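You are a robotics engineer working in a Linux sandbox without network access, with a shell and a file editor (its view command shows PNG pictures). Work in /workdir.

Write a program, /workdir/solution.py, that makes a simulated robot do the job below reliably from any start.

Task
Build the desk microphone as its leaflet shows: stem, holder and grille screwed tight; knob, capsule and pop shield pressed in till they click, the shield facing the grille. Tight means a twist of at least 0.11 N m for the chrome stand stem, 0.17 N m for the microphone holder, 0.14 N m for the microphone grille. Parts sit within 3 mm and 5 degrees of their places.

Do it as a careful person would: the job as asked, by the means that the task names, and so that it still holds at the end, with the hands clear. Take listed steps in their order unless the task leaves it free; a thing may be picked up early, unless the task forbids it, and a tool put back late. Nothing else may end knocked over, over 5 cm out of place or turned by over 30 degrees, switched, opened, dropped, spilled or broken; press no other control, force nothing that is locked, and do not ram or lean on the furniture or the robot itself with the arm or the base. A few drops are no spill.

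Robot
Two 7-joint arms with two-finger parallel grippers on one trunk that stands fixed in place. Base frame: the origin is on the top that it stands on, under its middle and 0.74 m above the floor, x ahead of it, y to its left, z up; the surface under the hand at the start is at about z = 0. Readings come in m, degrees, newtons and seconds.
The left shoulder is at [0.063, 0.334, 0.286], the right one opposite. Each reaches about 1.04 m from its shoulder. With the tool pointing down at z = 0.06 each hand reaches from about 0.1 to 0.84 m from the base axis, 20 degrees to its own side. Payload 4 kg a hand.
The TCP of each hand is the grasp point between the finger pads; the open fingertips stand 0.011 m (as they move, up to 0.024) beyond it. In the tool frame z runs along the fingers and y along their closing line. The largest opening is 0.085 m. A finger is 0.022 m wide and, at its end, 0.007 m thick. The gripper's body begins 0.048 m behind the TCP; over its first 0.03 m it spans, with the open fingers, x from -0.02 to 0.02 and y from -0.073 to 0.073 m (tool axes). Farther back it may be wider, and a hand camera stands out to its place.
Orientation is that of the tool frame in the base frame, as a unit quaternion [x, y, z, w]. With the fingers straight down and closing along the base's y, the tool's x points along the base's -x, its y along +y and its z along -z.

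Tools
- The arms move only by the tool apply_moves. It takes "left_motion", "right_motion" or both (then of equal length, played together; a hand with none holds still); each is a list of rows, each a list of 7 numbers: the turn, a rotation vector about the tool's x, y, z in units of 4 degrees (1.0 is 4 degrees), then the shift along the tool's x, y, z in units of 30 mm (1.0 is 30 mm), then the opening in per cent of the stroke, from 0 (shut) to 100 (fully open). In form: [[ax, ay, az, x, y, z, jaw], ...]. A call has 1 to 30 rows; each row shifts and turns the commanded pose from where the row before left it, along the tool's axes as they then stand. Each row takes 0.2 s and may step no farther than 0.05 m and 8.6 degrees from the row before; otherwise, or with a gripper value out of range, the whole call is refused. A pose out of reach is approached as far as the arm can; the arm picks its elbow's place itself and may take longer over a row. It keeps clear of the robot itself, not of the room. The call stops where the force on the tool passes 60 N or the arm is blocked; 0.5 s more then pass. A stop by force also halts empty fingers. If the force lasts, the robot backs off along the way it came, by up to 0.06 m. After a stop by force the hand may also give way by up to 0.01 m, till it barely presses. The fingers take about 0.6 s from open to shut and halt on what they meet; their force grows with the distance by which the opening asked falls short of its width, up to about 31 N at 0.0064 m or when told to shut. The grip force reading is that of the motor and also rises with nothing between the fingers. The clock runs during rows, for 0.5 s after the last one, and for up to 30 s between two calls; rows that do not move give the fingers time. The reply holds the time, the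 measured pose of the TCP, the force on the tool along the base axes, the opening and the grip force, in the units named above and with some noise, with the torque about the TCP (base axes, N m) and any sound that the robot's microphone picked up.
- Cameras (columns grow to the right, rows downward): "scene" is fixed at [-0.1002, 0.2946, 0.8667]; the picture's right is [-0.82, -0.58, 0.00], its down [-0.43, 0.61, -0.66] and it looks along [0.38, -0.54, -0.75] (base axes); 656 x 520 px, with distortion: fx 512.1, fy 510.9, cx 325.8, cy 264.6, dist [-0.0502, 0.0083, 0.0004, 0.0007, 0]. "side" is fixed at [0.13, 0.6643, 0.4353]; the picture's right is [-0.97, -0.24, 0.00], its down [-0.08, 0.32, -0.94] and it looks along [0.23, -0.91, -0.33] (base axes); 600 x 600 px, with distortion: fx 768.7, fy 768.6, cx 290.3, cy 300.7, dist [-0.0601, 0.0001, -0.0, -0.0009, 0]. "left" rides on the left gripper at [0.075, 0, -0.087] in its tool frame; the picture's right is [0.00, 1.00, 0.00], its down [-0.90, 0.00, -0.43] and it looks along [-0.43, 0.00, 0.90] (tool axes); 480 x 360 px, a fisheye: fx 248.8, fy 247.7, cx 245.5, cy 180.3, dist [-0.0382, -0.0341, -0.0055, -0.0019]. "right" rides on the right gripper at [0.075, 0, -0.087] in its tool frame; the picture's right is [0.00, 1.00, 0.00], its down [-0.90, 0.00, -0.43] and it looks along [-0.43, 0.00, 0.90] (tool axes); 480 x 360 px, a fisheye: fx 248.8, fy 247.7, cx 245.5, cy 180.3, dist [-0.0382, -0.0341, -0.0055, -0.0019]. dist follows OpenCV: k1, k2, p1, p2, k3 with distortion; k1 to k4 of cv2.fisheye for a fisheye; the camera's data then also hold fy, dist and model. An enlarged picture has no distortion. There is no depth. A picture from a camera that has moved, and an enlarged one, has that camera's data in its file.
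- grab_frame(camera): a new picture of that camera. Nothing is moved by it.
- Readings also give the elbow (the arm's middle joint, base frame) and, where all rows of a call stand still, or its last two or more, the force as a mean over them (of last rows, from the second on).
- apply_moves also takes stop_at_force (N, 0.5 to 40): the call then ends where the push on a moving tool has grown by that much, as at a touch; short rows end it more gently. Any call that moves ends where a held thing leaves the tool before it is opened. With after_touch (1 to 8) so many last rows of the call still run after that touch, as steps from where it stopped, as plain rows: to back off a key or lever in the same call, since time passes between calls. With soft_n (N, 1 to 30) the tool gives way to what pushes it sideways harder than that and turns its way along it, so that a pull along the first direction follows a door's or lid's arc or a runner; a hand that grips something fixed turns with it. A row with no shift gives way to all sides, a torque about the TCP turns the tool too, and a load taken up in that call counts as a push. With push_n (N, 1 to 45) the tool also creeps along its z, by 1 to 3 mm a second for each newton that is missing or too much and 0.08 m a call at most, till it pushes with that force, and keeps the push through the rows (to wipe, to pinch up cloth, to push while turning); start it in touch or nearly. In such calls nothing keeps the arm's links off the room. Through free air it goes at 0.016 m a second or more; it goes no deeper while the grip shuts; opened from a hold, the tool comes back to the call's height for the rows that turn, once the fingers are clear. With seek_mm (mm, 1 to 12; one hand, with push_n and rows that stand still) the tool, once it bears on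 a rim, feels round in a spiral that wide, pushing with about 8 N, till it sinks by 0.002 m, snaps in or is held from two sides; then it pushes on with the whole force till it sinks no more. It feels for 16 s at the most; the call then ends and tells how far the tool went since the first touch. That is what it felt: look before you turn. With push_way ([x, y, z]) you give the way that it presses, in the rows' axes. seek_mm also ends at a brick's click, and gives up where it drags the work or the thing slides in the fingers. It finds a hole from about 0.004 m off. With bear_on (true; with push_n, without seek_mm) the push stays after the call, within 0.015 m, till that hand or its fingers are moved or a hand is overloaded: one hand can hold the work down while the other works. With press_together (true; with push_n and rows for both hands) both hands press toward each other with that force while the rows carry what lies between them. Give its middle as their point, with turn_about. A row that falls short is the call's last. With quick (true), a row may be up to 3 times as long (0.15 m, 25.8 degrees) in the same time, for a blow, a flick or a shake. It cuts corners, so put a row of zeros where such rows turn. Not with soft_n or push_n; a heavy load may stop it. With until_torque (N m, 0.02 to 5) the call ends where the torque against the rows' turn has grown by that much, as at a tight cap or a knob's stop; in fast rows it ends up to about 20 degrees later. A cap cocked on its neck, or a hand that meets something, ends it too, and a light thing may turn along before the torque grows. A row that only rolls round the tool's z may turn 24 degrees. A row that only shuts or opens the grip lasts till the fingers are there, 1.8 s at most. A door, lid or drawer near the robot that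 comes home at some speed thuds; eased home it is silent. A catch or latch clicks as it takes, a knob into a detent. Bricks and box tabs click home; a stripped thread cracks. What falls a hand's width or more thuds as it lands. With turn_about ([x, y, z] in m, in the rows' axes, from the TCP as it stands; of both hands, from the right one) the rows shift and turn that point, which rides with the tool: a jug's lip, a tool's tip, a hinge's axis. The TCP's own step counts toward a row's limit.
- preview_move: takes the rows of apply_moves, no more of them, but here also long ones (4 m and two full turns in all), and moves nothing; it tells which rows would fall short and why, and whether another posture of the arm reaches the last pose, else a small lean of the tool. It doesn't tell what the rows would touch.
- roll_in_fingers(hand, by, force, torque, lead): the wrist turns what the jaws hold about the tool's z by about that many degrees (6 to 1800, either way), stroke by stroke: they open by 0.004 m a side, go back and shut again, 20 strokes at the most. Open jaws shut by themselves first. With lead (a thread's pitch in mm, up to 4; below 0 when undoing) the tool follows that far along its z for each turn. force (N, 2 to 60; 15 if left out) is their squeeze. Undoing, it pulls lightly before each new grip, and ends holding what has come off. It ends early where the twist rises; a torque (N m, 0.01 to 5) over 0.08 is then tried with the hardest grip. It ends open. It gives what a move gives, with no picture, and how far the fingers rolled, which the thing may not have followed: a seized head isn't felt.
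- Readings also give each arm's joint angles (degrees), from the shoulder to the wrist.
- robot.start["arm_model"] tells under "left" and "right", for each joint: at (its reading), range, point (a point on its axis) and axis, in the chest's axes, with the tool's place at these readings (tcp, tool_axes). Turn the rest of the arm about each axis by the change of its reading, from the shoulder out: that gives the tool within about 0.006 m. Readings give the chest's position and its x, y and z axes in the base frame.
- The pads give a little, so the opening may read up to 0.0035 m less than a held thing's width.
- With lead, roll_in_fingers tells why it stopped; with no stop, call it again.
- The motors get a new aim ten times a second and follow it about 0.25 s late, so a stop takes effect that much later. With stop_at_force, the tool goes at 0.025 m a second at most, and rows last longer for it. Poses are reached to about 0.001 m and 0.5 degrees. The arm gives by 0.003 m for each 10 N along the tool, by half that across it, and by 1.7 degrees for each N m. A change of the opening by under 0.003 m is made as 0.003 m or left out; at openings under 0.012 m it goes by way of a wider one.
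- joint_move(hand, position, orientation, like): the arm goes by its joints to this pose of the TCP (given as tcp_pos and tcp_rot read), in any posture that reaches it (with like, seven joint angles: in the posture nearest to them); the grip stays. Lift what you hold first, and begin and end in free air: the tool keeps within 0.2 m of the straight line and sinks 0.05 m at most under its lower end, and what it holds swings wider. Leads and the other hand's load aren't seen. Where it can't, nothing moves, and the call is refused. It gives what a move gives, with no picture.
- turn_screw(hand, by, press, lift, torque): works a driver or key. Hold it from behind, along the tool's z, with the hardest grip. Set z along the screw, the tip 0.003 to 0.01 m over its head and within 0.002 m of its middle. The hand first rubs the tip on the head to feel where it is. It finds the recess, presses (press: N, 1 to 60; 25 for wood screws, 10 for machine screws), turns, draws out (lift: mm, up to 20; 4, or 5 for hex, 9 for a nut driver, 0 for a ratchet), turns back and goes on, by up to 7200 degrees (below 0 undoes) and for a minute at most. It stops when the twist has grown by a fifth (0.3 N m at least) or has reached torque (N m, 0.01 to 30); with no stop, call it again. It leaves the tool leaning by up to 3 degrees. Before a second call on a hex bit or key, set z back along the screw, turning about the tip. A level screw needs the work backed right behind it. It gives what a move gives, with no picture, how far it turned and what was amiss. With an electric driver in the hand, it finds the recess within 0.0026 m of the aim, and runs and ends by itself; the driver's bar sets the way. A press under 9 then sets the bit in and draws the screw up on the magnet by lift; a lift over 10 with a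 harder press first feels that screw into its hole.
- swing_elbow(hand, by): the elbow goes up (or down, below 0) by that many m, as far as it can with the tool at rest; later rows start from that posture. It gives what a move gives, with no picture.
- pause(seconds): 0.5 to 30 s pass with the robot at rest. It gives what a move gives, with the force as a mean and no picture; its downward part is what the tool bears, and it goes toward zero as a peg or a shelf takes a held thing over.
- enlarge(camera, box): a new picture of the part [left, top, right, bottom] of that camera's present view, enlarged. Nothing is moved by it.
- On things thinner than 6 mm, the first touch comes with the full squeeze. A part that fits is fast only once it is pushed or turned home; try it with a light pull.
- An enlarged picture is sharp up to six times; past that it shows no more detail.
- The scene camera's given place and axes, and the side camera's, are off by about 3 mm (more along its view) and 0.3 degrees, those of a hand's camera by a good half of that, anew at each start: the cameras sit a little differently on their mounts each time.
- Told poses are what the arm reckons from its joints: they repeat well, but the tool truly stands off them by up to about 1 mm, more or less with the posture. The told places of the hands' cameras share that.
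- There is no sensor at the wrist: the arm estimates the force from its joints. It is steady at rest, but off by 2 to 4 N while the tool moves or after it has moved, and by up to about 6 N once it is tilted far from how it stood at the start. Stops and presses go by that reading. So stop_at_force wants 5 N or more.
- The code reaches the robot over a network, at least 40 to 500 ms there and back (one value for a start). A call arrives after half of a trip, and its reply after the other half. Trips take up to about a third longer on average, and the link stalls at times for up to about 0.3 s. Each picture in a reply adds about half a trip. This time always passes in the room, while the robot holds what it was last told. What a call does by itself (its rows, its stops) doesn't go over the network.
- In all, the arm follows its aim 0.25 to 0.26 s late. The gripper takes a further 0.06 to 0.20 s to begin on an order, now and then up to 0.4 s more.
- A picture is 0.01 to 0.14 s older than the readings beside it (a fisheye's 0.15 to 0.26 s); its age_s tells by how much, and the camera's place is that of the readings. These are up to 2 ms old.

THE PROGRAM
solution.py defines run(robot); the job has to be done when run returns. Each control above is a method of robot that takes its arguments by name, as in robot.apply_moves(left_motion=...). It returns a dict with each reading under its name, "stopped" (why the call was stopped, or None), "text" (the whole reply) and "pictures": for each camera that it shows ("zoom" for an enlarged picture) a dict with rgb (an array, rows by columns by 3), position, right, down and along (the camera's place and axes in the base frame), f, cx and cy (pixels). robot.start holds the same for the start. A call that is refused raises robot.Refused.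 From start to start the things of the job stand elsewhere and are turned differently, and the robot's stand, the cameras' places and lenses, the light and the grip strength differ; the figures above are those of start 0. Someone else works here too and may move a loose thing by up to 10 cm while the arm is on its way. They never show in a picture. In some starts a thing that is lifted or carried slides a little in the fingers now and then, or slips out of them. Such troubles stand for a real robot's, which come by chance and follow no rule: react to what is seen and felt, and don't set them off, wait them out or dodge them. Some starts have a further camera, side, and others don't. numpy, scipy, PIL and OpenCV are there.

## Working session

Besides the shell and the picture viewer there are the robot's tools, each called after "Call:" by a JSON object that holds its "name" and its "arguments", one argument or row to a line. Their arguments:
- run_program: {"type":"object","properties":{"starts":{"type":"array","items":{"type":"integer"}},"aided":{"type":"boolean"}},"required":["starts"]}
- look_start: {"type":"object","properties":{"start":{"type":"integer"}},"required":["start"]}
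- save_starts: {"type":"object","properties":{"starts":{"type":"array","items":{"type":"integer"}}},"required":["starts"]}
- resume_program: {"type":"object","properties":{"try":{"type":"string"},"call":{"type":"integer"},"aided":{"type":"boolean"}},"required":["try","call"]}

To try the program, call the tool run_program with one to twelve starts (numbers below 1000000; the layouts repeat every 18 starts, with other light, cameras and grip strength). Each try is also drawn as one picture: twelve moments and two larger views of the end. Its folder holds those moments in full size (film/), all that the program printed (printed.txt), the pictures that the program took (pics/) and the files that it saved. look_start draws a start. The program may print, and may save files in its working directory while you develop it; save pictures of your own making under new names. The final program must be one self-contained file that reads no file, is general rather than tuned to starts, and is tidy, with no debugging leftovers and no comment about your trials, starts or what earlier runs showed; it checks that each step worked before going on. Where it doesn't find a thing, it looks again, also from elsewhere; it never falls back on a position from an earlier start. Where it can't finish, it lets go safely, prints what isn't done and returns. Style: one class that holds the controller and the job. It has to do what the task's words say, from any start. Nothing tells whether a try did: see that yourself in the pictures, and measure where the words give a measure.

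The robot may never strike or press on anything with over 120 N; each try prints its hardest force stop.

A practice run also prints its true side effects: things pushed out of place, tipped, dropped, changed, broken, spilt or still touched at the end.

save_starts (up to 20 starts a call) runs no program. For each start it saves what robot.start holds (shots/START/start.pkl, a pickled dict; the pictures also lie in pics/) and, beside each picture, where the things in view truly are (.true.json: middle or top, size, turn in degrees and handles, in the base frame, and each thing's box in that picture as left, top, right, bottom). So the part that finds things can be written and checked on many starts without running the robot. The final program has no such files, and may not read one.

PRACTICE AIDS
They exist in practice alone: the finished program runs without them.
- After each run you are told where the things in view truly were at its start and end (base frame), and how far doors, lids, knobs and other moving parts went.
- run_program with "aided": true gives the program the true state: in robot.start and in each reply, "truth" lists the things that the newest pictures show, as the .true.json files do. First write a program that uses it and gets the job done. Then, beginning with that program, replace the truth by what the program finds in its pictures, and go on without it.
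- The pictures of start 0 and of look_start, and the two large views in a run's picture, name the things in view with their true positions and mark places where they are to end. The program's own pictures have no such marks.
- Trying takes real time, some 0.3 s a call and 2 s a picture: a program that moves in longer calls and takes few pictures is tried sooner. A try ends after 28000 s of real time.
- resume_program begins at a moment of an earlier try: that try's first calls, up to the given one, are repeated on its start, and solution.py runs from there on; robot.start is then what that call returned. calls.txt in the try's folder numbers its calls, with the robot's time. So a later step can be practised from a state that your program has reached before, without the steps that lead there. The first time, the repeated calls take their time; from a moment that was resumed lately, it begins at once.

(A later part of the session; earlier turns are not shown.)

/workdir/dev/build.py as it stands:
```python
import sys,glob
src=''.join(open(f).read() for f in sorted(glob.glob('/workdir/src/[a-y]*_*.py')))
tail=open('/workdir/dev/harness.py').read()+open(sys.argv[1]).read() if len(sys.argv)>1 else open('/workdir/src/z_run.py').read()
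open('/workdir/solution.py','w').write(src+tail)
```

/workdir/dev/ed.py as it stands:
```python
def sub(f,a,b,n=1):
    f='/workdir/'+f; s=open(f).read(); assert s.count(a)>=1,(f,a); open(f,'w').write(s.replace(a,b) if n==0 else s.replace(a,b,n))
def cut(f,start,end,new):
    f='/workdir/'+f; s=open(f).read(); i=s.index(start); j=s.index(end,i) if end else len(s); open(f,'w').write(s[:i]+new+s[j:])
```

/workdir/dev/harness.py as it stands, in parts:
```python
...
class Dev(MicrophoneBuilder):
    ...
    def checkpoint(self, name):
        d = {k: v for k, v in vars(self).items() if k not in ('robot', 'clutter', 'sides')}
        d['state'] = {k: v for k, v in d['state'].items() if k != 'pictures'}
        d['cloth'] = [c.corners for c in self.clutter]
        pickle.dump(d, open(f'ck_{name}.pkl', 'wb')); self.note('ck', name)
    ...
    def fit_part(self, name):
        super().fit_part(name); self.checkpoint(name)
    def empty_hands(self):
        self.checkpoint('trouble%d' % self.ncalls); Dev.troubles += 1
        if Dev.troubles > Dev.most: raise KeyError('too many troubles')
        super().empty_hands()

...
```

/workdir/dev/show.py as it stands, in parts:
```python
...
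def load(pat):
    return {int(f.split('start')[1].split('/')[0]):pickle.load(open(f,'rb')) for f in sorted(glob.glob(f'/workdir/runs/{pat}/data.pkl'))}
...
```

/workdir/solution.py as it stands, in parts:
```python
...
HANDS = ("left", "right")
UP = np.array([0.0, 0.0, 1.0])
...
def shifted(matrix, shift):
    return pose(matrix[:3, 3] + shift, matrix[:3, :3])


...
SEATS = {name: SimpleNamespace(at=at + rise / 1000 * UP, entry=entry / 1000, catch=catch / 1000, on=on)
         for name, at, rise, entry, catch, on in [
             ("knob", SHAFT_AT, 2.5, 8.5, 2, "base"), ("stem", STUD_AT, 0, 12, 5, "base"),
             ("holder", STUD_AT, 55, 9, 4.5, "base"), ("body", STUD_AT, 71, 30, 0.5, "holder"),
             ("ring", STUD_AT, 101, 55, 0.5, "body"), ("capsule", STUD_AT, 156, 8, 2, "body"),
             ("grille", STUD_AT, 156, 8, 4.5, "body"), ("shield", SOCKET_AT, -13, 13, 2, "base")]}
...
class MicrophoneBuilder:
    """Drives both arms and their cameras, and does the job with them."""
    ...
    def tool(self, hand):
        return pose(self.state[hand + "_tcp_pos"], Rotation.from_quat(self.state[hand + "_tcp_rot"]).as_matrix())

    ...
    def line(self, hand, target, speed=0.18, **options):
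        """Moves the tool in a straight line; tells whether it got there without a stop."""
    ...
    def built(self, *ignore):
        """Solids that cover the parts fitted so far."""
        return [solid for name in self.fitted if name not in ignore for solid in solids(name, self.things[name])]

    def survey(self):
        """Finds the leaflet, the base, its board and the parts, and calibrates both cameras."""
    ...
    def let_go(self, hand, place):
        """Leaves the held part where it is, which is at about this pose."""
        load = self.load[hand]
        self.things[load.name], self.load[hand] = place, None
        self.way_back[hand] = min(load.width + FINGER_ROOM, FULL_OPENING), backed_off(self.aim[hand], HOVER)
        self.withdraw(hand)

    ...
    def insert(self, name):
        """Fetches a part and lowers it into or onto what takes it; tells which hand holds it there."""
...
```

```bash
cd /workdir && cat src/f_find.py src/g_handle.py
```

```text
    def overview(self, way):
        """Pictures of the whole work area from four places high above it, with the cameras on this side."""
        views = []
        for hand in sorted(HANDS, key=lambda hand: abs(self.tool(hand)[1, 3])):
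            self.use(hand)
            for y in {"left": (0.33, 0.08), "right": (-0.17, -0.42)}[hand]:
                stations = [pose((x, y, 0.44), pointing_down(way)) for x in (0.34, 0.39)]
                if self.reach(hand, stations, [0, 5]) is not None:
                    views += [self.shoot(hand, np.array([x, y + aside, 0]), 0.17) for x in (0.17, 0.42) for aside in (-0.12, 0.12)]
        return [view for view in views if view]

    def calibrate(self, hand):
        """Learns how a camera sits on its hand by rolling it over the base; tells where that hand has the base."""
        self.use(hand)
        base, views = self.things["base"], []
        over = [pose(base[:3, 3] + height * UP, pointing_down(way)) for height in (0.16, 0.2) for way in range(0, 360, 30)]
        require(self.reach(hand, over, np.repeat([0, 3], 12)) is not None, f"the {hand} hand cannot get over the base")
        for wrist in np.sign(self.joints(hand)[6] + 0.01) * np.array([120, 0, -120]):
            if self.roll(hand, wrist):
                views.append(self.shoot(hand, middle_of("base", base), 0.1))
        require(len(views) > 1, f"the {hand} wrist has no room to roll over the base")
        for coarsest in (0.0008, 0.0003):
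            base = fit(MODELS["base"], base, views, (0.002, 0.002, 0.0003, 0.001, 0.001, 0.01),
                       mount_spread=(0.0015,) * 3 + (0.003,) * 3, coarsest=coarsest)
        require(likeness(MODELS["base"], base, views) > SURE, f"the {hand} camera does not see the base clearly")
        self.mount_error[hand] = inverse(views[0].told) @ views[0].place
        return base

    def put_base(self, place):
        """Takes the base, with all that is fitted on it, to stand level on the board at this place."""
        self.things["base"] = pose([*place[:2, 3], BOARD_TOP], frame(UP, place[:3, 0]))
        self.things.update({name: self.seat(name) for name in self.fitted})

    def seat(self, name):
        return self.things["base"] @ pose(SEATS[name].at)

    def built(self, *ignore):
        """Solids that cover the parts fitted so far."""
        return [solid for name in self.fitted if name not in ignore for solid in solids(name, self.things[name])]

    def survey(self):
        """Finds the leaflet, the base, its board and the parts, and calibrates both cameras."""
        views = []
        for _ in range(3):
            views += self.overview(next(self.sides))
            seen, leaflet = find_leaflet(views)
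            found, base = find_base(views, solids("leaflet", leaflet)) if seen > LIKELY else (0, None)
            if found > SURE:
                break
        require(found > SURE, "the leaflet and the base are not to be seen")
        self.put_base(base)
        board = fit(MODELS["board"], self.things["base"] @ pose(-BASE_ON_BOARD), views, STANDING)
        cloth = find_cloth(views)
        self.clutter = [heap(cloth, 0.05)] if len(cloth) > 10 else []
        self.things.update(leaflet=leaflet, wall=pose((board[0, 3] + 0.4, 0, 0)), board=board)
        self.locate(views)
        bases = [self.calibrate(hand) for hand in sorted(HANDS, key=lambda hand: abs(self.tool(hand)[1, 3]))]
        self.put_base(blend(*bases, 0.5))
        self.things["board"] = pose([*(board + self.things["base"] - base)[:2, 3], 0], frame(UP, board[:3, 0]))

    def ground(self, points):
        """The height of what a thing would rest on at these points."""
        on_board = (np.abs(transform(inverse(self.things["board"]), points)[..., :2]) < (0.115, 0.3)).all(-1)
        on_base = np.linalg.norm((points - self.things["base"][:3, 3])[..., :2], axis=-1) < 0.08
        return on_board * BOARD_TOP + on_base * BASE_TOP

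    def match_near(self, name, point, views, span):
        """The likeness and pose of a loose part that rests within a span of a point."""
        levels = np.unique(self.ground(point + (span + 0.6 * MODELS[name].size) * CIRCLE))
        places = [resting(name, rotation, [*point[:2], level]) for rotation in attitudes(name) for level in levels]
        return best_match(MODELS[name], places, views, span, LOOSE, self.known(name, "board") + self.robot_solids("left", alone=True))

    def doubts(self, name, place):
        """How often a closer look has not shown a part at this place."""
        return sum(other == name and np.linalg.norm(point - middle_of(name, place)) < 0.03 for other, point in self.decoys)

    def match_anywhere(self, name, views):
        """The likeness and pose of the most credible sighting of a loose part."""
        if name == "shield":
            place = self.things["board"] @ pose(STAND_AT)
            shown = [view for height in (0.04, DISC_AT) for view in facing(views, transform(place, height * UP), most=2)]
            place = fit(MODELS[name], place, shown, (0.003, 0.003, 0.001, 0.03, 0.03, 0.15), coarsest=0.001)
            return likeness(MODELS[name], place, shown), place
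        best, blinds = (0.0, 0.0, None), self.known(name, "board", "wall", "base") + self.robot_solids("left", alone=True)
        for masks in (self.known(name, "board", "wall"), self.known(name, "board", "wall", "base")):
            points = sightings(MODELS[name], views, 0.006 + 0.7 * SHAPES[name].radius, masks)
            for point, shown in [(point, shown) for point in points[:20] if (shown := facing(views, point, blinds))][:7]:
                seen, place = self.match_near(name, point, shown, 0.012 + 0.5 * MODELS[name].size)
                if seen > LIKELY:
                    astray = (np.abs(transform(inverse(self.things["board"]), point))[:2] > (0.26, 0.44)).any()
                    best = max(best, (seen * 0.7 ** (astray + (len(shown) < 2) + 2 * self.doubts(name, place)), seen, place), key=score)
                if best[0] > CERTAIN:
                    break
            if best[0] > SURE:
                break
        return best[1:]

    def locate(self, views):
        """Finds the loose parts in pictures of the whole work area."""
        loose = [name for name in ("shield", *SHAPES) if name not in self.fitted]
        for name in loose:
            self.things.pop(name, None)
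        for name in loose:
            seen, place = self.match_anywhere(name, views)
            if seen > LIKELY:
                self.things[name] = place

    def look_round(self, wanted=None):
        """Finds the base and all loose parts anew, and looks from other sides until the wanted one is among them."""
        for _ in range(4):
            views = self.overview(next(self.sides))
            seen, base = find_base(views, solids("leaflet", self.things["leaflet"]), "knob" in self.fitted)
            if seen > SURE and gap(base, self.things["base"])[0] > 0.004:
                self.put_base(base)
            self.locate(views)
            if wanted is None or wanted in self.things:
                return
        require(False, f"the {wanted} is not to be seen")

    def vantages(self, name, views):
        """Tool poses from which a camera sees all of a part, well away from where these pictures were taken."""
        middle, size = middle_of(name, self.things[name]), MODELS[name].size
        marks, blinds = middle + 0.6 * min(size, 0.03) * CIRCLE[::4], self.obstacles("left", name, "board", alone=True)[1:]
        tools, costs = [], []
        for height, lead, way in product((0.1, 0.14, 0.19, 0.26), (0, -0.075, 0.06), range(0, 360, 30)):
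            tool = pose(middle + (height + 0.5 * size) * UP + lead * heading(way), pointing_down(way))
            eye = (tool @ CAMERA_MOUNT)[:3, 3]
            if all(angle_between(eye - middle, view.place[:3, 3] - middle) > 22 for view in views):
                tools.append(tool)
                costs.append(15 * height + 10 * abs(lead) + 2 * hidden(eye, marks, blinds).sum())
        return np.array(tools), np.array(costs)

    def close_looks(self, name):
        """Yields close and wide pictures of where a part is taken to be: from two sides, then from a third as well."""
        tools, costs = self.vantages(name, [])
        hand = min(HANDS, key=lambda hand: (self.best_postures(hand, tools[::5], alone=True)[1] + costs[::5]).min()
                   + abs(self.tool(hand)[1, 3]))
        self.use(hand)
        self.set_jaws(hand, FULL_OPENING)
        middle, close, wide = middle_of(name, self.things[name]), [], []
        while len(close) < 3 and self.reach(hand, *self.vantages(name, close)) is not None:
            close.append(self.shoot(hand, middle, MODELS[name].size + 0.02, self.built()))
            if name not in self.fastened:
                wide.append(self.shoot(hand, middle, 0.16))
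            if len(close) > 1:
                yield close, wide
        require(len(close) > 1, f"no camera can get near the {name}")

    def examine(self, name):
        """Looks at a loose part closely; tells whether it and its neighbours are still there."""
        model, place = MODELS[name], self.things[name]
        middle = middle_of(name, place)
        for views, wide in self.close_looks(name):
            place = fit(model, place, views, LOOSE, coarsest=max(model.size / 120, 0.0004))
            seen = likeness(model, place, views)
            if name in SHAPES:
                seen, place = max((seen, place), self.match_near(name, middle, views, 0.018), key=score)
                seen, place = polished(model, seen, place, views)
            if not LIKELY < seen < CERTAIN:
                break
        missing = [other for other in SHAPES if other != name and not self.still_there(other, wide)]
        if seen > SURE:
            self.things[name] = self.squared(name, place, views) if name in SHAPES else place
        else:
            missing.append(name)
        self.decoys += [(other, middle_of(other, self.things[other])) for other in missing]
        return not missing

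    def find_on_seat(self, name):
        """The pose of a part that is on or just over its seat, or None."""
        model, seat, elsewhere = MODELS[name], self.seat(name), self.things.get(name)
        self.things[name] = seat
        for views, _ in self.close_looks(name):
            fits = [fit(model, shifted(seat, rise * UP), views, LOOSE) for rise in np.arange(0, SEATS[name].entry + 0.004, 0.004)]
            seen, place = max(((likeness(model, option, views), option) for option in fits), key=score)
            if seen > SURE:
                self.things[name] = place
                return place
        del self.things[name]
        self.things.update({} if elsewhere is None else {name: elsewhere})
        return None

    def squared(self, name, place, views):
        """A part's pose, set level on the ground where the pictures agree that it rests so."""
        tilt, middle = angle_between(place[:3, 2], UP), middle_of(name, place)
        level = min((0, BOARD_TOP, BOARD_TOP + BASE_TOP), key=lambda z: abs(middle[2] - depth_below(name, place[:3, :3]) - z))
        if min(tilt, 180 - tilt) < 4 and abs(middle[2] - MODELS[name].middle[2] - level) < 0.003:
            place = resting(name, frame(np.sign(place[2, 2]) * UP), np.array([*middle[:2], level]))
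            return fit(MODELS[name], place, views, (0.001, 0.001, 0.0003, 1e-4, 1e-4, 1e-4), coarsest=0.0002)
        return pose(place[:3, 3], frame(place[:3, 2], UP))

    def still_there(self, name, views):
        """False if pictures that show all of a loose part's place do not show the part."""
        if name in self.fitted or name not in self.things or self.doubts(name, self.things[name]):
            return True
        model, place, blinds = MODELS[name], self.things[name], self.known(name, "board", "base")
        marks = transform(place, model.inside[::6])
        views = [view for view in views if in_sight(view, project(view, marks)).all()
                 and not hidden(view.place[:3, 3], marks, blinds + view.robot).any()]
        return not views or likeness(model, fit(model, place, views, LOOSE, coarsest=0.0006), views) > 0.1

    # ------------------------------------------------------------ picking up and setting down

    def free_grips(self, name, width, opening, grips, costs):
        """The cheapest of these grips for each way of pointing that the things round the part leave room for."""
        obstacles, spheres = self.obstacles("left", name, alone=True), hand_spheres(width, opening)
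        tools, fingers = self.things[name] @ grips, slice(len(PALM), None)
        centres = carried_by(tools, spheres)
        room = np.minimum(clearance(centres[:, fingers], spheres[fingers, 3], obstacles),
                          clearance(centres[:, :len(PALM)], PALM[:, 3], obstacles) - 0.005)
        costs = np.where(room > 0.001, costs + 300 * np.maximum(0.004 - room, 0) + 30 * np.maximum(0.02 - room, 0), np.inf)
        order = np.argsort(costs)[:np.isfinite(costs).sum()]
        order = order[np.sort(np.unique(grips[order, :3, :3].round(3).reshape(-1, 9) + 0.0, axis=0, return_index=True)[1])]
        for distance, least in ((0.015, 0.001), (0.035, 0.004), (HOVER, 0.006)):
            order = order[clearance(carried_by(backed_off(tools[order], distance), spheres), spheres[:, 3], obstacles) > least]
        return grips[order[:60]], costs[order[:60]]

    def free_spots(self, name, near):
        """Level places with room round them and over them, the handiest first."""
        grid = np.stack(np.meshgrid(np.arange(0.17, 0.48, 0.02), np.arange(-0.5, 0.45, 0.02), [0.0]), -1).reshape(-1, 3)
        grid[:, 2] = self.ground(grid)
        level = (self.ground(grid[:, None] + (MODELS[name].size + 0.008) * CIRCLE) == grid[:, 2:]).all(1)
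        others = self.obstacles("left", name, "board", alone=True)[1:] + solids("board", self.things["board"])[1:]
        room = clearance(grid[:, None] + np.outer([0.012, 0.05, 0.13, 0.22], UP), np.array([0.045, 0.045, 0.07, 0.07]), others)
        aways = np.array([np.linalg.norm((grid - arm.point[0])[:, :2], axis=1) for arm in self.arms.values()])
        usable = level & (room > 0) & ((aways > 0.27) & (aways < 0.68)).any(0)
        cost = (30 * (0.06 - room) + 1.5 * np.linalg.norm(grid - near, axis=1)
                + 2 * np.linalg.norm(grid - self.things["base"][:3, 3], axis=1))
        spots = []
        for spot in grid[usable][np.argsort(cost[usable])]:
            if len(spots) < 6 and all(np.linalg.norm(spot - other) > 0.06 for other in spots):
                spots.append(spot)
        return spots

    def places_to_set(self, hand, name, grip, width, tilt, near):
        """Poses of a part at which this hand can set it down from a grip at a tilt, the best first."""
        rotation = frame(standing_way(grip, tilt), (0.01, 1, 0.02)).T
        spots = self.free_spots(name, near)
        places = np.array([resting(name, turn(UP, way) @ rotation, spot) for spot in spots for way in range(0, 360, 20)])
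        spheres = hand_spheres(width + FINGER_ROOM)
        others = self.obstacles(hand, name, "board", alone=True)[1:] + solids("board", self.things["board"])[1:]
        room = clearance(carried_by(places @ grip, spheres), spheres[:, 3], others)
        cost = np.repeat(np.arange(len(spots)) * 0.2, 18) + np.where(room > 0.015, 30 * (0.06 - room), np.inf)
        cost += self.best_postures(hand, places @ grip, alone=True)[1]
        if tilt == 90:
            next_grip = pose(MODELS[name].middle, pointing_down(0)) @ pose(rotation=turn((0, 1, 0), 45))
            tools = np.array([pose(place[:3, 3], frame(place[:3, 2], -UP)) @ next_grip for place in places])
            room = clearance(carried_by(tools, PALM), PALM[:, 3], others)
            cost += np.where(room > 0.02, np.minimum(*[self.best_postures(side, tools, alone=True)[1] for side in HANDS]), np.inf)
        return places[np.argsort(cost)[:np.isfinite(cost).sum()]]

    def plan_pick(self, name, choices):
        """Ways to take a part with one of these sets of grips: hand, grip, posture over it, and where it goes next."""
        place = self.things[name]
        for (tilt, width, grips, costs), finger_room in ((c, room) for c in choices for room in (FINGER_ROOM, FINGER_ROOM / 2)):
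            opening = min(width + finger_room, FULL_OPENING)
            grips, costs = self.free_grips(name, width, opening, grips, costs) if len(grips) else (grips, costs)
            options = []
            for hand in HANDS if len(grips) else ():
                joints, cost = self.best_postures(hand, backed_off(place @ grips, HOVER), alone=True)
                below, reached = solve_joints(self.arms[hand], place @ grips, joints)
                cost += costs + np.where(reached, strain(self.arms[hand], below), np.inf)
                cost += 4 * (name == "grille" and tilt is None and hand == STEADYING_HAND)
                options += [(cost[k], hand, grips[k], joints[k]) for k in np.flatnonzero(np.isfinite(cost))]
            for _, hand, grip, joints in sorted(options, key=score)[:8]:
                if tilt is None or len(self.places_to_set(hand, name, grip, width, tilt, place[:3, 3])):
                    yield SimpleNamespace(hand=hand, grip=grip, joints=joints, width=width, opening=opening, tilt=tilt)

    def pick(self, name, choices):
        """Closes a hand on a part with one of these sets of grips; tells which hand."""
        for plan in self.plan_pick(name, choices):
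            self.use(plan.hand)
            self.set_jaws(plan.hand, plan.opening)
            if self.travel(plan.hand, backed_off(self.things[name] @ plan.grip, HOVER), plan.joints):
                self.take(name, plan)
                return plan.hand
        require(False, f"no hand finds room round the {name}")

    def take(self, name, plan):
        """From over a part: looks once more, goes down and closes the pads on it."""
        hand, model, place = plan.hand, MODELS[name], self.things[name]
        views = [self.shoot(hand, middle_of(name, place), model.size + 0.012, self.built())]
        place = fit(model, place, views, (0.0015, 0.0015, 0.0002, 0.002, 0.002, 0.01), coarsest=0.0003)
        require(likeness(model, place, views) > LIKELY, f"the {name} is no longer where it was")
        tool = place @ plan.grip
        self.line(hand, backed_off(tool, HOVER))
        self.way_back[hand] = plan.opening, backed_off(tool, HOVER)
        require(self.line(hand, tool, stop_at_force=8), f"the fingers met something on their way round the {name}")
        self.trim(hand, tool)
        held = squeezed(name, inverse(self.tool(hand)) @ place, plan.width != GRIPS[name].width)
        self.set_jaws(hand, 0)
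        self.settle()
        require(-0.005 < self.width(hand) - plan.width < 0.003, f"the pads did not close on the {name}")
        self.load[hand] = SimpleNamespace(name=name, place=held, width=plan.width, tilt=plan.tilt, free=False,
                                          thrust=self.upthrust(hand))
        del self.things[name]

    def lift(self, hand, height=HOVER):
        self.load[hand].free, self.way_back[hand] = True, None
        self.line(hand, backed_off(self.aim[hand], height), speed=0.1)

    def holds(self, hand):
        self.settle()
        return self.width(hand) > max(self.load[hand].width - 0.006, 0.002)

    def see_load(self, hand):
        """Sees how the part sits in the fingers now, as it may slide or turn between the pads; tells if that is clear."""
        load, pads, best = self.load[hand], pose(0.013 * UP), (0.0, None)
        require(self.holds(hand), f"the {load.name} slipped out of the fingers")
        if load.name in SHAPES:
            shown, spread = load.name, (0.001, 0.0003, 0.001, 0.003, 0.03, 0.003)
            slips = list(product((0, 0.004, 0.008, 0.013, -0.004), (0, -8, 8)))
        else:
            shown, spread = "collar", (0.001, 0.001, 1e-4, 1e-4, 1e-4, 1e-4)
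            slips = [(0, swing) for swing in np.arange(-5, 5.1, 0.5)]
        model = MODELS[shown]
        view = self.shoot(hand, middle_of(shown, self.tool(hand) @ load.place), model.size + 0.02)
        view.carried = []
        for drop, swing in slips:
            start = shifted(view.tool @ pads @ pose(rotation=turn((0, 1, 0), swing)) @ inverse(pads) @ load.place,
                            -drop * way_out(view.tool))
            place = fit(model, start, [view], spread, view.tool[:3, :3])
            best = max(best, (likeness(model, place, [view]) * (0.9 if drop or swing else 1), place), key=score)
        if best[0] > LIKELY:
            load.place = inverse(view.tool) @ best[1]
        return best[0] > LIKELY

    def withdraw(self, hand):
        """Opens the fingers and takes them back out the way that they came."""
        opening, tool = self.way_back[hand]
        self.set_jaws(hand, opening)
        self.line(hand, tool, speed=0.08)
        self.way_back[hand] = None

    def let_go(self, hand, place):
        """Leaves the held part where it is, which is at about this pose."""
        load = self.load[hand]
        self.things[load.name], self.load[hand] = place, None
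        self.way_back[hand] = min(load.width + FINGER_ROOM, FULL_OPENING), backed_off(self.aim[hand], HOVER)
        self.withdraw(hand)

    def set_down(self, hand):
        """Sets the held part down at a free spot, with its axis at the tilt that the grip was chosen for."""
        load = self.load[hand]
        name, grip, tilt = load.name, inverse(load.place), load.tilt or 0
        places = self.places_to_set(hand, name, grip, load.width, tilt, self.tool(hand)[:3, 3])[:12]
        chosen = self.reach(hand, backed_off(places @ grip, 0.04), np.arange(len(places)), 0.012) if len(places) else None
        require(chosen is not None, f"there is no free spot for the {name}")
        doubt = 0 if self.see_load(hand) else 0.015
        grip = inverse(load.place)
        under = overhang(name, grip[None], hand_spheres(load.width, load.width + FINGER_ROOM), tilt)[0]
        tool = shifted(places[chosen] @ grip, max(under + 0.001, 0) * UP)
        self.line(hand, backed_off(tool, 0.03))
        if self.line(hand, shifted(tool, 0.004 * UP), stop_at_force=8):
            self.trim(hand, shifted(tool, 0.004 * UP))
            self.line(hand, shifted(self.aim[hand], -(0.004 + doubt) * UP), speed=0.01, stop_at_force=5)
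        self.settle()
        self.let_go(hand, places[chosen])

    def fetch(self, name):
        """Gets a part into a hand, held from above; a part that lies otherwise is first stood up."""
        for _ in range(8):
            if name not in self.things or not self.examine(name):
                self.look_round(name)
                continue
            hand = self.pick(name, grip_choices(name, self.things[name]))
            self.lift(hand)
            require(self.see_load(hand), f"the {name} is not to be seen in the fingers")
            if self.load[hand].tilt is None:
                return hand
            self.set_down(hand)
        require(False, f"the {name} does not come to stand where it can be taken")
```

```bash
cd /workdir && cat src/h_fit.py; cat dev/show.py; cat /tmp/v.py
```

```text
    # ------------------------------------------------------------ fitting

    def sight_seat(self, hand, name):
        """Where a part's seat is, as this hand's camera has it from where it stands."""
        on = SEATS[name].on
        model, place = MODELS[on], self.things[on]
        views = [self.shoot(hand, middle_of(on, place), model.size + 0.015, self.built(on))]
        sway = 0.004 if on == "body" else 0.0005
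        found = fit(model, place, views, (0.0015, 0.0015, 0.001, sway, sway, 0.01))
        require(evidence(model, found, views) > SURE, f"the {on} is not to be seen where it should be")
        seat = found @ inverse(place) @ self.seat(name)
        if on == "base":
            self.put_base(found)
        return pose(seat[:3, 3], frame(UP, self.things["base"][:3, 0]))

    def bring(self, hand, name):
        """Takes the held part to just over what takes it; tells the pose that it is to have on its seat."""
        load, entry = self.load[hand], SEATS[name].entry
        spins = np.array([pose(rotation=turn(UP, way)) for way in range(0, 360, 15 if name in SHAPES else 180)])
        tools = self.seat(name) @ spins @ inverse(load.place)
        spheres = hand_spheres(load.width + FINGER_ROOM)
        room = clearance(carried_by(tools, spheres), spheres[:, 3], self.obstacles(hand, "base", *self.fitted))
        wrists = self.best_postures(hand, tools)[0][:, 6]
        costs = np.where(room > 0.004, 60 * (0.06 - room) + np.abs(wrists + 40) / 60, np.inf)
        chosen = self.reach(hand, [shifted(tool, (entry + 0.04) * UP) for tool in tools], costs, 0.012)
        require(chosen is not None, f"the {hand} hand cannot bring the {name} over its seat")
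        if name == "shield" and self.see_load(hand):
            self.gauge_shield(hand)
        require(self.see_load(hand), f"the {name} is not to be seen in the fingers")
        seat = self.sight_seat(hand, name) @ spins[chosen]
        tool = seat @ inverse(load.place)
        fingers = finger_spheres(load.width)
        under = clearance(carried_by(tool[None], fingers), fingers[:, 3], self.built() + solids("base", self.things["base"])[:1])
        square = angle_between(load.place[:3, 2], -UP) < 2 and np.hypot(*load.place[:2, 3]) < 0.0015
        require(under[0] > -0.0005 and (square or name not in TIGHT), f"the {name} sits askew in the fingers")
        self.line(hand, shifted(tool, (entry + 0.004) * UP), speed=0.06, stop_at_force=8)
        self.trim(hand, shifted(tool, (entry + 0.004) * UP), 0.0003)
        return seat

    def bear_down(self, hand, force, **options):
        self.call("apply_moves", **{hand + "_motion": [self.row(hand)] * 6}, push_n=force,
                  push_way=(-self.aim[hand][2, :3]).tolist(), **options)
        self.aim[hand] = self.tool(hand)

    def ease(self, hand):
        """Draws a pushing tool up till its force reads about as it did in free air."""
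        for _ in range(4):
            push = self.upthrust(hand) - self.load[hand].thrust
            if push > 4:
                self.call("apply_moves", **{hand + "_motion": [self.row(hand, shift=self.aim[hand][2, :3] * (push - 2) / 2400)]})
        self.aim[hand] = self.tool(hand)

    def rise(self, hand, seat):
        """How high the held part is over its seat."""
        self.settle()
        return (self.tool(hand) @ self.load[hand].place - seat)[2, 3]

    def lower(self, hand, seat):
        self.load[hand].thrust = self.upthrust(hand)
        self.line(hand, shifted(self.aim[hand], -(self.rise(hand, seat) + 0.003) * UP), speed=0.012, stop_at_force=5)

    def gauge_shield(self, hand):
        """Touches the base with the shield's foot, which the camera cannot see, to learn how far down it hangs."""
        load, start = self.load[hand], self.aim[hand]
        beside = self.things["base"] @ pose(SOCKET_AT + [0, 0.014, 0])
        self.line(hand, shifted(start, (beside - self.tool(hand) @ load.place)[:3, 3] + 0.02 * UP), speed=0.06)
        self.lower(hand, shifted(beside, -0.012 * UP))
        load.place = load.place @ pose(-self.rise(hand, beside) * UP)
        self.line(hand, start, speed=0.06)

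    def enter(self, hand, name, seat):
        """Lowers the held part to where its thread or catch bears it, feeling for the way where it sticks."""
        def deep():
            return "snap" in self.heard or self.rise(hand, seat) < SEATS[name].catch + 0.0013

        self.lower(hand, seat)
        for force in (10, 14):
            if not deep():
                self.bear_down(hand, force, seek_mm=3)
                self.ease(hand)
        return deep() or (self.see_load(hand) and deep())

    def press(self, hand, name):
        for force in (12, 18, 24, 30, 36):
            if "snap" not in self.heard:
                self.bear_down(hand, force)
        self.ease(hand)
        require("snap" in self.heard, f"the {name} does not click in")

    def hold_body(self, hand, screwing):
        """Takes the body from the side, under the other hand, so that it cannot spin along with the grille."""
        body, spheres, arm = self.things["body"], hand_spheres(WIDE_OF_BODY, GRIPS["body"].width), self.arms[hand]
        tools, costs = grips_on_the_waist(body)
        turning = hand_spheres(GRIPS["grille"].width + FINGER_ROOM)
        swept = [cylinder(*transform(self.tool(screwing), np.outer([z - radius, z + radius], UP)), np.hypot(x, y) + radius)
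                 for x, y, z, radius in turning if radius]
        obstacles = self.obstacles(hand, "body", alone=True) + swept
        for distance in np.linspace(0, SIDE_APPROACH, 6):
            room = clearance(carried_by(drawn_back(tools, distance), spheres), spheres[:, 3], obstacles)
            costs = costs + np.where(room > 0.003, 20 * np.maximum(0.02 - room, 0), np.inf)
        tools, costs = tools[np.isfinite(costs)], costs[np.isfinite(costs)]
        joints, reachable = self.best_postures(hand, drawn_back(tools, SIDE_APPROACH))
        for distance in np.linspace(SIDE_APPROACH, 0, 5)[1:]:
            joints, reached = solve_joints(arm, drawn_back(tools, distance), joints)
            clear = self.room(hand, joints, PALM, self.obstacles(hand))[1] > 0.015
            costs += np.where(reached & clear, strain(arm, joints) / 4, np.inf)
        self.set_jaws(hand, WIDE_OF_BODY)
        chosen = self.reach(hand, drawn_back(tools, SIDE_APPROACH), costs, 0.015)
        require(chosen is not None, f"the {hand} hand finds no way to the body")
        self.way_back[hand] = WIDE_OF_BODY, self.aim[hand]
        tool = tools[chosen]
        self.line(hand, drawn_back(tool, 0.05), speed=0.08)
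        views = [self.shoot(hand, middle_of("body", body), 0.07, self.built("body"))]
        found = fit(MODELS["body"], body, views, (0.0003, 0.0015, 0.0003, 1e-4, 1e-4, 1e-4), frame(UP, tool[:3, 2]))
        tool = shifted(tool, (found - body)[:3, 3] * [1, 1, 0])
        self.line(hand, drawn_back(tool, 0.05))
        require(self.line(hand, tool, stop_at_force=8), "the fingers met something on their way round the body")
        self.trim(hand, tool)
        self.set_jaws(hand, 0)
        self.settle()
        require(abs(self.width(hand) - GRIPS["body"].width) < 0.004, "the pads did not close on the body")

    def screw(self, hand, name):
        """Rolls a part down its thread till the twist is well over what the task asks."""
        helper = HANDS[hand == "left"]
        self.ease(hand)
        for bout in range(3):
            if name == "grille" and bout == 1:
                self.hold_body(helper, hand)
            stop = self.call("roll_in_fingers", hand=hand, by=720, lead=PITCH_MM, force=15, torque=1.45 * TIGHT[name])["stopped"]
            self.aim[hand] = self.tool(hand)
            if stop:
                break
        require("torque asked for" in (stop or ""), f"the {name} does not come tight")
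        if self.way_back[helper]:
            self.withdraw(helper)

    def insert(self, name):
        """Fetches a part and lowers it into or onto what takes it; tells which hand holds it there."""
        hand = self.fetch(name)
        self.heard, self.fastened = "", list(self.fitted)
        for _ in range(2 if name in SHAPES else 4):
            seat = self.bring(hand, name)
            if self.enter(hand, name, seat):
                self.load[hand].free = False
                return hand
            self.lift(hand, SEATS[name].entry + 0.04 - self.rise(hand, seat))
        require(False, f"the {name} does not find its way in")

    def fasten(self, hand, name):
        if name in CLICKING:
            self.press(hand, name)
        elif name in TIGHT:
            self.screw(hand, name)
        else:
            self.ease(hand)
        self.fastened.append(name)
        self.let_go(hand, self.seat(name))

    def empty_hands(self):
        """Leaves both hands empty and drawn back, whatever they were about."""
        for hand in sorted(HANDS, key=lambda hand: bool(self.load[hand])):
            load, self.aim[hand] = self.load[hand], self.tool(hand)
            if load and not self.holds(hand):
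                self.load[hand] = None
                if self.tool(hand)[2, 3] < TALLEST_THING:
                    self.way_back[hand] = self.width(hand), backed_off(self.aim[hand], HOVER)
            elif load and load.free:
                self.lift(hand, 0.04)
                self.set_down(hand)
            elif load:
                self.let_go(hand, self.tool(hand) @ load.place)
            if self.way_back[hand]:
                self.withdraw(hand)

    def advance(self, name, place):
        """Does what is still to do for a part that was seen at this pose on its seat, or not there at all."""
        rise, fast = np.inf, name in self.fastened
        if place is not None:
            offset = middle_of(name, place) - middle_of(name, self.seat(name))
            if np.hypot(*offset[:2]) < 0.003 + MODELS[name].size / 40 and angle_between(place[:3, 2], UP) < 4:
                rise = offset[2]
        if fast and rise < 0.0025:
            self.fitted.append(name)
            self.things[name] = self.seat(name)
        elif rise < SEATS[name].catch + 0.002 or (fast and place is not None and name in (*TIGHT, *CLICKING)):
            self.fasten(self.pick(name, [(None, GRIPS[name].width, *grips_from_above(name))]), name)
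        else:
            self.fasten(self.insert(name), name)

    def fit_part(self, name):
        """Works on a part till it is fast and is seen on its seat; after any trouble it looks at everything anew."""
        troubled = False
        for attempt in range(10):
            try:
                if troubled:
                    self.empty_hands()
                    self.look_round()
                    troubled = False
                self.advance(name, self.find_on_seat(name) if attempt else None)
            except (RuntimeError, self.robot.Refused) as trouble:
                print(f"Trouble with the {name}: {trouble}.")
                troubled = True
            if name in self.fitted:
                return
        require(False, f"the {name} could not be fitted")
import pickle, numpy as np, cv2, glob
def load(pat):
    return {int(f.split('start')[1].split('/')[0]):pickle.load(open(f,'rb')) for f in sorted(glob.glob(f'/workdir/runs/{pat}/data.pkl'))}
def mont(ims,n,S,out='/tmp/a.png',labels=None):
    ims=[cv2.resize(i,(S,S),interpolation=cv2.INTER_AREA if i.shape[0]>S else cv2.INTER_CUBIC) for i in ims]
    if labels:
        for i,l in zip(ims,labels): cv2.putText(i,str(l),(3,14),0,0.45,(255,255,0),1)
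    while len(ims)%n: ims.append(ims[0]*0)
    cv2.imwrite(out,np.vstack([np.hstack(ims[i:i+n]) for i in range(0,len(ims),n)])[...,::-1])
def src():
    g={}
    exec(compile(''.join(open(f).read() for f in sorted(glob.glob('/workdir/src/[a-y]*_*.py'))),'src','exec'),g); return g
globals().update({k:v for k,v in src().items() if not k.startswith('__')})
np.set_printoptions(precision=3,suppress=True,linewidth=170)
def views(d,*tags,hand=None,err=None):
    out=[SimpleNamespace(**{'carried':[],**v,'blurred':{},'blinds':(),'covered':None}) for v in d['views'] if v['tag'] in tags and hand in(None,v['hand'])]
    for v in out: v.place=v.told@(err[v.hand] if err else np.eye(4))
    return out
def draw(v,m,place,S=1,spacing=0.001,col=(0,255,0),im=None,crop=None):
    if im is None: im=cv2.resize(v.rgb,None,fx=S,fy=S,interpolation=cv2.INTER_CUBIC)
    P,u,n=outline(m,place,v,spacing)
    for p in (u+0.5)*S-0.5: cv2.circle(im,tuple(np.round(p*16).astype(int)),10,col,-1,cv2.LINE_AA,4)
    if crop:
        c=(project(v,transform(place,m.middle))*S).astype(int); h=int(crop/pixel_size(v,place[:3,3])*S)
        im=cv2.getRectSubPix(im,(2*h,2*h),(float(c[0]),float(c[1])))
    return im
def shots(run,*calls):
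    d=pickle.load(open(glob.glob(f'/workdir/runs/{run}*/data.pkl')[0],'rb'))
    out=[SimpleNamespace(**{**v,'blurred':{},'blinds':(),'covered':None,'robot':[]}) for v in d['views'] if not calls or v['call'] in calls]
    for v in out: v.place=v.told@v.err
    return out
def builder(run,ck):
    d=pickle.load(open(glob.glob(f'/workdir/runs/{run}*/ck_{ck}.pkl')[0],'rb')); b=MicrophoneBuilder.__new__(MicrophoneBuilder); vars(b).update({'way_back':dict(left=None,right=None),'decoys':[],'fastened':list(d['fitted']),**d}); b.clutter=[heap(c,0.05) for c in d['cloth']]; return b
import sys; sys.path.insert(0,'/workdir/dev')
from show import *
run=sys.argv[1]; a=sys.argv[2:]
vs=shots(run)
if len(a)==2 and a[1].startswith('-'): vs=[v for v in vs if int(a[0])<=v.call<=-int(a[1])]
else: vs=[v for v in vs if str(v.call) in a]
n=min(len(vs),4 if len(vs)>6 else 3); mont([v.rgb for v in vs],n,1200//max(n,3),labels=[v.call for v in vs]); print(len(vs))
```

```bash
cd /workdir && cat > src/i_job.py <<'EOF'

    # ------------------------------------------------------------ the whole job

    def attempt(self, step, *arguments):
        """Runs a step and tells whether it worked."""
        try:
            step(*arguments)
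        except (RuntimeError, self.robot.Refused) as trouble:
            print(f"Trouble: {trouble}.")
            return False
        return True

    def put_straight_down(self, hand):
        """The last resort for a part in the fingers: lowers it till it touches something, and opens."""
        self.line(hand, shifted(self.aim[hand], -self.tool(hand)[2, 3] * UP), stop_at_force=6)
        self.let_go(hand, self.tool(hand) @ self.load[hand].place)

    def stand_clear(self):
        self.attempt(self.empty_hands)
        for hand in HANDS:
            if self.load[hand]:
                self.attempt(self.put_straight_down, hand)
        for hand in sorted(HANDS, key=lambda hand: abs(self.tool(hand)[1, 3])):
            self.attempt(self.park, hand)

    def build(self):
        if any(self.attempt(self.survey) for _ in range(3)):
            for name in SEATS:
                if name not in self.fitted and not self.attempt(self.fit_part, name):
                    break
        self.stand_clear()
        undone = [name for name in SEATS if name not in self.fitted]
        print(f"Not done: fitting the {', '.join(undone)}." if undone else "The microphone is built.")
EOF
cat > src/z_run.py <<'EOF'


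def run(robot):
    MicrophoneBuilder(robot).build()
EOF
cat > dev/x3.py <<'EOF'

def script(b, resumed):
    Dev.most = 4
    if not resumed:
        b.tag = 'survey'; b.survey(); b.checkpoint('survey')
    for name in SEATS:
        if name not in b.fitted:
            b.fit_part(name)
    b.stand_clear(); print('built')
EOF
python3 - <<'EOF'
import sys; sys.path.insert(0,'/workdir/dev')
from ed import *
sub('dev/harness.py',"self.checkpoint('trouble%d' % self.ncalls); Dev.troubles += 1","self.checkpoint('trouble%d' % self.ncalls); Dev.troubles += len(self.fitted) < 8")
EOF
python3 dev/build.py dev/x3.py && python3 -c "import ast;ast.parse(open('solution.py').read())"; free -m; du -sh runs; df -h /workdir | tail -1
```

```text
               total        used        free      shared  buff/cache   available
Mem:            3984         344        3672          13         183        3640
Swap:              0           0           0
2.4G	runs
/dev/vda        252G  3.9G   78G   5% /
```

Call:
{"name": "run_program", "arguments": {
  "starts": [0,1,2,3,4,5]
}}

```text
start 0: the program ran to its end; ended at 1573 s after 803 calls; force stops 0; side effects: none; picture: runs/020_start0/film.png
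truly, at the start (base frame, m): teal microphone body middle [0.182, -0.075, 0.047], turned 81.0 degrees; orange channel ring middle [0.1, -0.044, 0.006], turned 101.0 degrees; chrome stand stem middle [0.451, -0.193, 0.01], turned -101.0 degrees; microphone holder middle [0.211, 0.092, 0.035], turned -107.0 degrees; gold capsule middle [0.267, -0.474, 0.014], turned 172.0 degrees; microphone grille middle [0.169, -0.381, 0.02], turned 134.0 degrees; orange gain knob middle [0.453, -0.338, 0.009], turned 48.0 degrees; pop shield middle [0.377, -0.382, 0.129], turned -90.0 degrees; microphone leaflet middle [0.602, -0.155, 0.133], turned -91.0 degrees; microphone base middle [0.335, -0.15, 0.028], turned -90.0 degrees; microphone board middle [0.32, -0.15, 0.013], turned -90.0 degrees
truly, at the end (base frame, m): teal microphone body middle [0.336, -0.15, 0.15], turned 160.0 degrees; orange channel ring middle [0.335, -0.15, 0.139], turned -114.0 degrees; chrome stand stem middle [0.335, -0.15, 0.064], turned -52.0 degrees; microphone holder middle [0.335, -0.15, 0.11], turned 175.0 degrees; gold capsule middle [0.336, -0.15, 0.202], turned -155.0 degrees; microphone grille middle [0.336, -0.15, 0.214], turned 123.0 degrees; orange gain knob middle [0.295, -0.202, 0.043], turned 42.0 degrees; pop shield middle [0.273, -0.15, 0.135], turned -89.0 degrees
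truly, parts that move: door lever turns from 0 (shut) to 40 (open) degrees: -0 at the start, -0 to -0 on the way, -0 at the end
Trouble with the grille: the grille slipped out of the fingers.
Trouble with the grille: a part slipped out of the fingers.
built

start 1: the program ran to its end; ended at 1390 s after 655 calls; force stops 0; side effects: none; picture: runs/020_start1/film.png
truly, at the start (base frame, m): teal microphone body middle [0.264, 0.325, 0.047], turned -160.0 degrees; orange channel ring middle [0.444, 0.261, 0.015], turned 160.0 degrees; chrome stand stem middle [0.155, 0.146, 0.01], turned 172.0 degrees; microphone holder middle [0.305, 0.244, 0.035], turned 28.0 degrees; gold capsule middle [0.347, -0.315, 0.014], turned 82.0 degrees; microphone grille middle [0.47, -0.129, 0.026], turned 7.0 degrees; orange gain knob middle [0.162, -0.154, 0.009], turned 99.0 degrees; pop shield middle [0.377, -0.232, 0.129], turned -90.0 degrees; microphone leaflet middle [0.59, -0.011, 0.133], turned -91.0 degrees; microphone base middle [0.335, 0.0, 0.028], turned -90.0 degrees; microphone board middle [0.32, 0.0, 0.013], turned -90.0 degrees; blue shorts middle [0.476, 0.478, 0.034], its own corners (two of the hem, then the upper outer ends) [[0.485, 0.527, 0.001], [0.366, 0.52, 0.001], [0.354, 0.412, 0.004], [0.503, 0.386, 0.003]], the middle of its top edge [0.398, 0.458, 0.001], 18% lying open
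truly, at the end (base frame, m): teal microphone body middle [0.336, 0.001, 0.15], turned 85.0 degrees; orange channel ring middle [0.335, 0.0, 0.139], turned 160.0 degrees; chrome stand stem middle [0.335, 0.0, 0.064], turned -63.0 degrees; microphone holder middle [0.335, 0.0, 0.11], turned 71.0 degrees; gold capsule middle [0.336, 0.001, 0.202], turned 116.0 degrees; microphone grille middle [0.336, 0.001, 0.214], turned -37.0 degrees; orange gain knob middle [0.295, -0.052, 0.043], turned 133.0 degrees; pop shield middle [0.273, 0.0, 0.135], turned -90.0 degrees
built

start 2: the program ran to its end; ended at 1373 s after 690 calls; force stops 0; side effects: none; picture: runs/020_start2/film.png
truly, at the start (base frame, m): teal microphone body middle [0.142, 0.199, 0.021], turned -87.0 degrees; orange channel ring middle [0.194, 0.054, 0.015], turned 161.0 degrees; chrome stand stem middle [0.424, -0.179, 0.022], turned -43.0 degrees; microphone holder middle [0.308, 0.106, 0.035], turned 174.0 degrees; gold capsule middle [0.452, -0.27, 0.014], turned 104.0 degrees; microphone grille middle [0.176, -0.263, 0.021], turned -94.0 degrees; orange gain knob middle [0.339, -0.38, 0.009], turned 147.0 degrees; pop shield middle [0.377, -0.282, 0.129], turned -90.0 degrees; microphone leaflet middle [0.59, -0.041, 0.133], turned -92.0 degrees; microphone base middle [0.335, -0.05, 0.028], turned -90.0 degrees; microphone board middle [0.32, -0.05, 0.013], turned -90.0 degrees
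truly, at the end (base frame, m): teal microphone body middle [0.336, -0.05, 0.15], turned 39.0 degrees; orange channel ring middle [0.335, -0.051, 0.139], turned 133.0 degrees; chrome stand stem middle [0.335, -0.05, 0.064], turned -110.0 degrees; microphone holder middle [0.335, -0.05, 0.11], turned 140.0 degrees; gold capsule middle [0.336, -0.05, 0.202], turned -78.0 degrees; microphone grille middle [0.336, -0.05, 0.214], turned 94.0 degrees; orange gain knob middle [0.295, -0.102, 0.043], turned -155.0 degrees; pop shield middle [0.273, -0.05, 0.135], turned -90.0 degrees
built

start 3: the program ran to its end; ended at 1364 s after 707 calls; force stops 0; side effects: none; picture: runs/020_start3/film.png
truly, at the start (base frame, m): teal microphone body middle [0.316, 0.116, 0.059], turned -7.0 degrees; orange channel ring middle [0.38, 0.125, 0.018], turned -90.0 degrees; chrome stand stem middle [0.394, 0.289, 0.022], turned -75.0 degrees; microphone holder middle [0.281, 0.207, 0.035], turned -46.0 degrees; gold capsule middle [0.185, -0.234, 0.014], turned -145.0 degrees; microphone grille middle [0.381, -0.137, 0.033], turned 63.0 degrees; orange gain knob middle [0.392, -0.298, 0.021], turned -59.0 degrees; pop shield middle [0.377, -0.232, 0.129], turned -90.0 degrees; microphone leaflet middle [0.574, 0.022, 0.133], turned -88.0 degrees; microphone base middle [0.335, 0.0, 0.028], turned -90.0 degrees; microphone board middle [0.32, 0.0, 0.013], turned -90.0 degrees; blue shorts middle [0.476, 0.478, 0.034], its own corners (two of the hem, then the upper outer ends) [[0.485, 0.527, 0.001], [0.366, 0.52, 0.001], [0.354, 0.413, 0.004], [0.503, 0.387, 0.003]], the middle of its top edge [0.398, 0.458, 0.001], 18% lying open
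truly, at the end (base frame, m): teal microphone body middle [0.335, 0.001, 0.15], turned 160.0 degrees; orange channel ring middle [0.335, 0.0, 0.139], turned -107.0 degrees; chrome stand stem middle [0.335, 0.001, 0.064], turned 166.0 degrees; microphone holder middle [0.335, 0.001, 0.11], turned 28.0 degrees; gold capsule middle [0.335, 0.001, 0.202], turned 111.0 degrees; microphone grille middle [0.335, 0.001, 0.214], turned -24.0 degrees; orange gain knob middle [0.295, -0.051, 0.043], turned 25.0 degrees; pop shield middle [0.273, 0.001, 0.135], turned 90.0 degrees
truly, parts that move: door lever turns from 0 (shut) to 40 (open) degrees: -0 at the start, -0 to -0 on the way, -0 at the end
built

start 4: the program ran to its end; ended at 261 s after 152 calls; force stops 1, the hardest at 60 N; side effects: none; picture: runs/020_start4/film.png
truly, at the start (base frame, m): teal microphone body middle [0.13, 0.123, 0.047], turned 155.0 degrees; orange channel ring middle [0.373, 0.199, 0.018], turned -88.0 degrees; chrome stand stem middle [0.428, -0.035, 0.01], turned 147.0 degrees; microphone holder middle [0.266, 0.227, 0.035], turned 45.0 degrees; gold capsule middle [0.416, -0.16, 0.012], turned -87.0 degrees; microphone grille middle [0.193, -0.17, 0.033], turned 126.0 degrees; orange gain knob middle [0.11, -0.152, 0.009], turned 76.0 degrees; pop shield middle [0.327, -0.232, 0.129], turned -90.0 degrees; microphone leaflet middle [0.552, 0.029, 0.133], turned -93.0 degrees; microphone base middle [0.285, 0.0, 0.028], turned -90.0 degrees; microphone board middle [0.27, 0.0, 0.013], turned -90.0 degrees
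truly, at the end (base frame, m): teal microphone body middle [0.13, 0.123, 0.047], turned 155.0 degrees; orange channel ring middle [0.373, 0.199, 0.018], turned -88.0 degrees; chrome stand stem middle [0.471, -0.401, 0.032], turned -149.0 degrees; microphone holder middle [0.266, 0.227, 0.035], turned 45.0 degrees; gold capsule middle [0.416, -0.16, 0.012], turned -87.0 degrees; microphone grille middle [0.193, -0.17, 0.033], turned 126.0 degrees; orange gain knob middle [0.245, -0.052, 0.043], turned 105.0 degrees; pop shield middle [0.328, -0.23, 0.129], turned -89.0 degrees
Trouble with the stem: the left arm finds no way to its side.
Trouble with the stem: the left arm finds no way to its side.
Trouble with the stem: the left arm finds no way to its side.
Trouble with the stem: the left arm finds no way to its side.
Trouble with the stem: the left arm finds no way to its side.
KeyError: 'too many troubles'

start 5: the program ran to its end; ended at 781 s after 359 calls; force stops 0; side effects: mic body is still touched; picture: runs/020_start5/film.png
truly, at the start (base frame, m): teal microphone body middle [0.087, 0.159, 0.021], turned 92.0 degrees; orange channel ring middle [0.315, 0.167, 0.018], turned 68.0 degrees; chrome stand stem middle [0.253, 0.279, 0.013], turned 21.0 degrees; microphone holder middle [0.124, -0.073, 0.023], turned -84.0 degrees; gold capsule middle [0.378, -0.306, 0.026], turned 96.0 degrees; microphone grille middle [0.175, -0.298, 0.033], turned -151.0 degrees; orange gain knob middle [0.282, -0.231, 0.021], turned 155.0 degrees; pop shield middle [0.327, -0.282, 0.129], turned -90.0 degrees; microphone leaflet middle [0.532, -0.044, 0.133], turned -94.0 degrees; microphone base middle [0.285, -0.05, 0.028], turned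 -90.0 degrees; microphone board middle [0.27, -0.05, 0.013], turned -90.0 degrees
truly, at the end (base frame, m): teal microphone body middle [0.087, 0.159, 0.251], turned 91.0 degrees; orange channel ring middle [0.315, 0.167, 0.018], turned 68.0 degrees; chrome stand stem middle [0.285, -0.05, 0.064], turned -73.0 degrees; microphone holder middle [0.285, -0.05, 0.11], turned 75.0 degrees; gold capsule middle [0.378, -0.306, 0.026], turned 96.0 degrees; microphone grille middle [0.175, -0.298, 0.033], turned -151.0 degrees; orange gain knob middle [0.245, -0.102, 0.043], turned 168.0 degrees; pop shield middle [0.331, -0.279, 0.129], turned -89.0 degrees; microphone base middle [0.285, -0.05, 0.028], turned -90.0 degrees; microphone board middle [0.27, -0.05, 0.013], turned -90.0 degrees
Trouble with the body: there is no free spot for the body.
Trouble with the body: there is no free spot for the body.
Trouble with the body: there is no free spot for the body.
Trouble with the body: there is no free spot for the body.
Trouble with the body: there is no free spot for the body.
KeyError: 'too many troubles'
```

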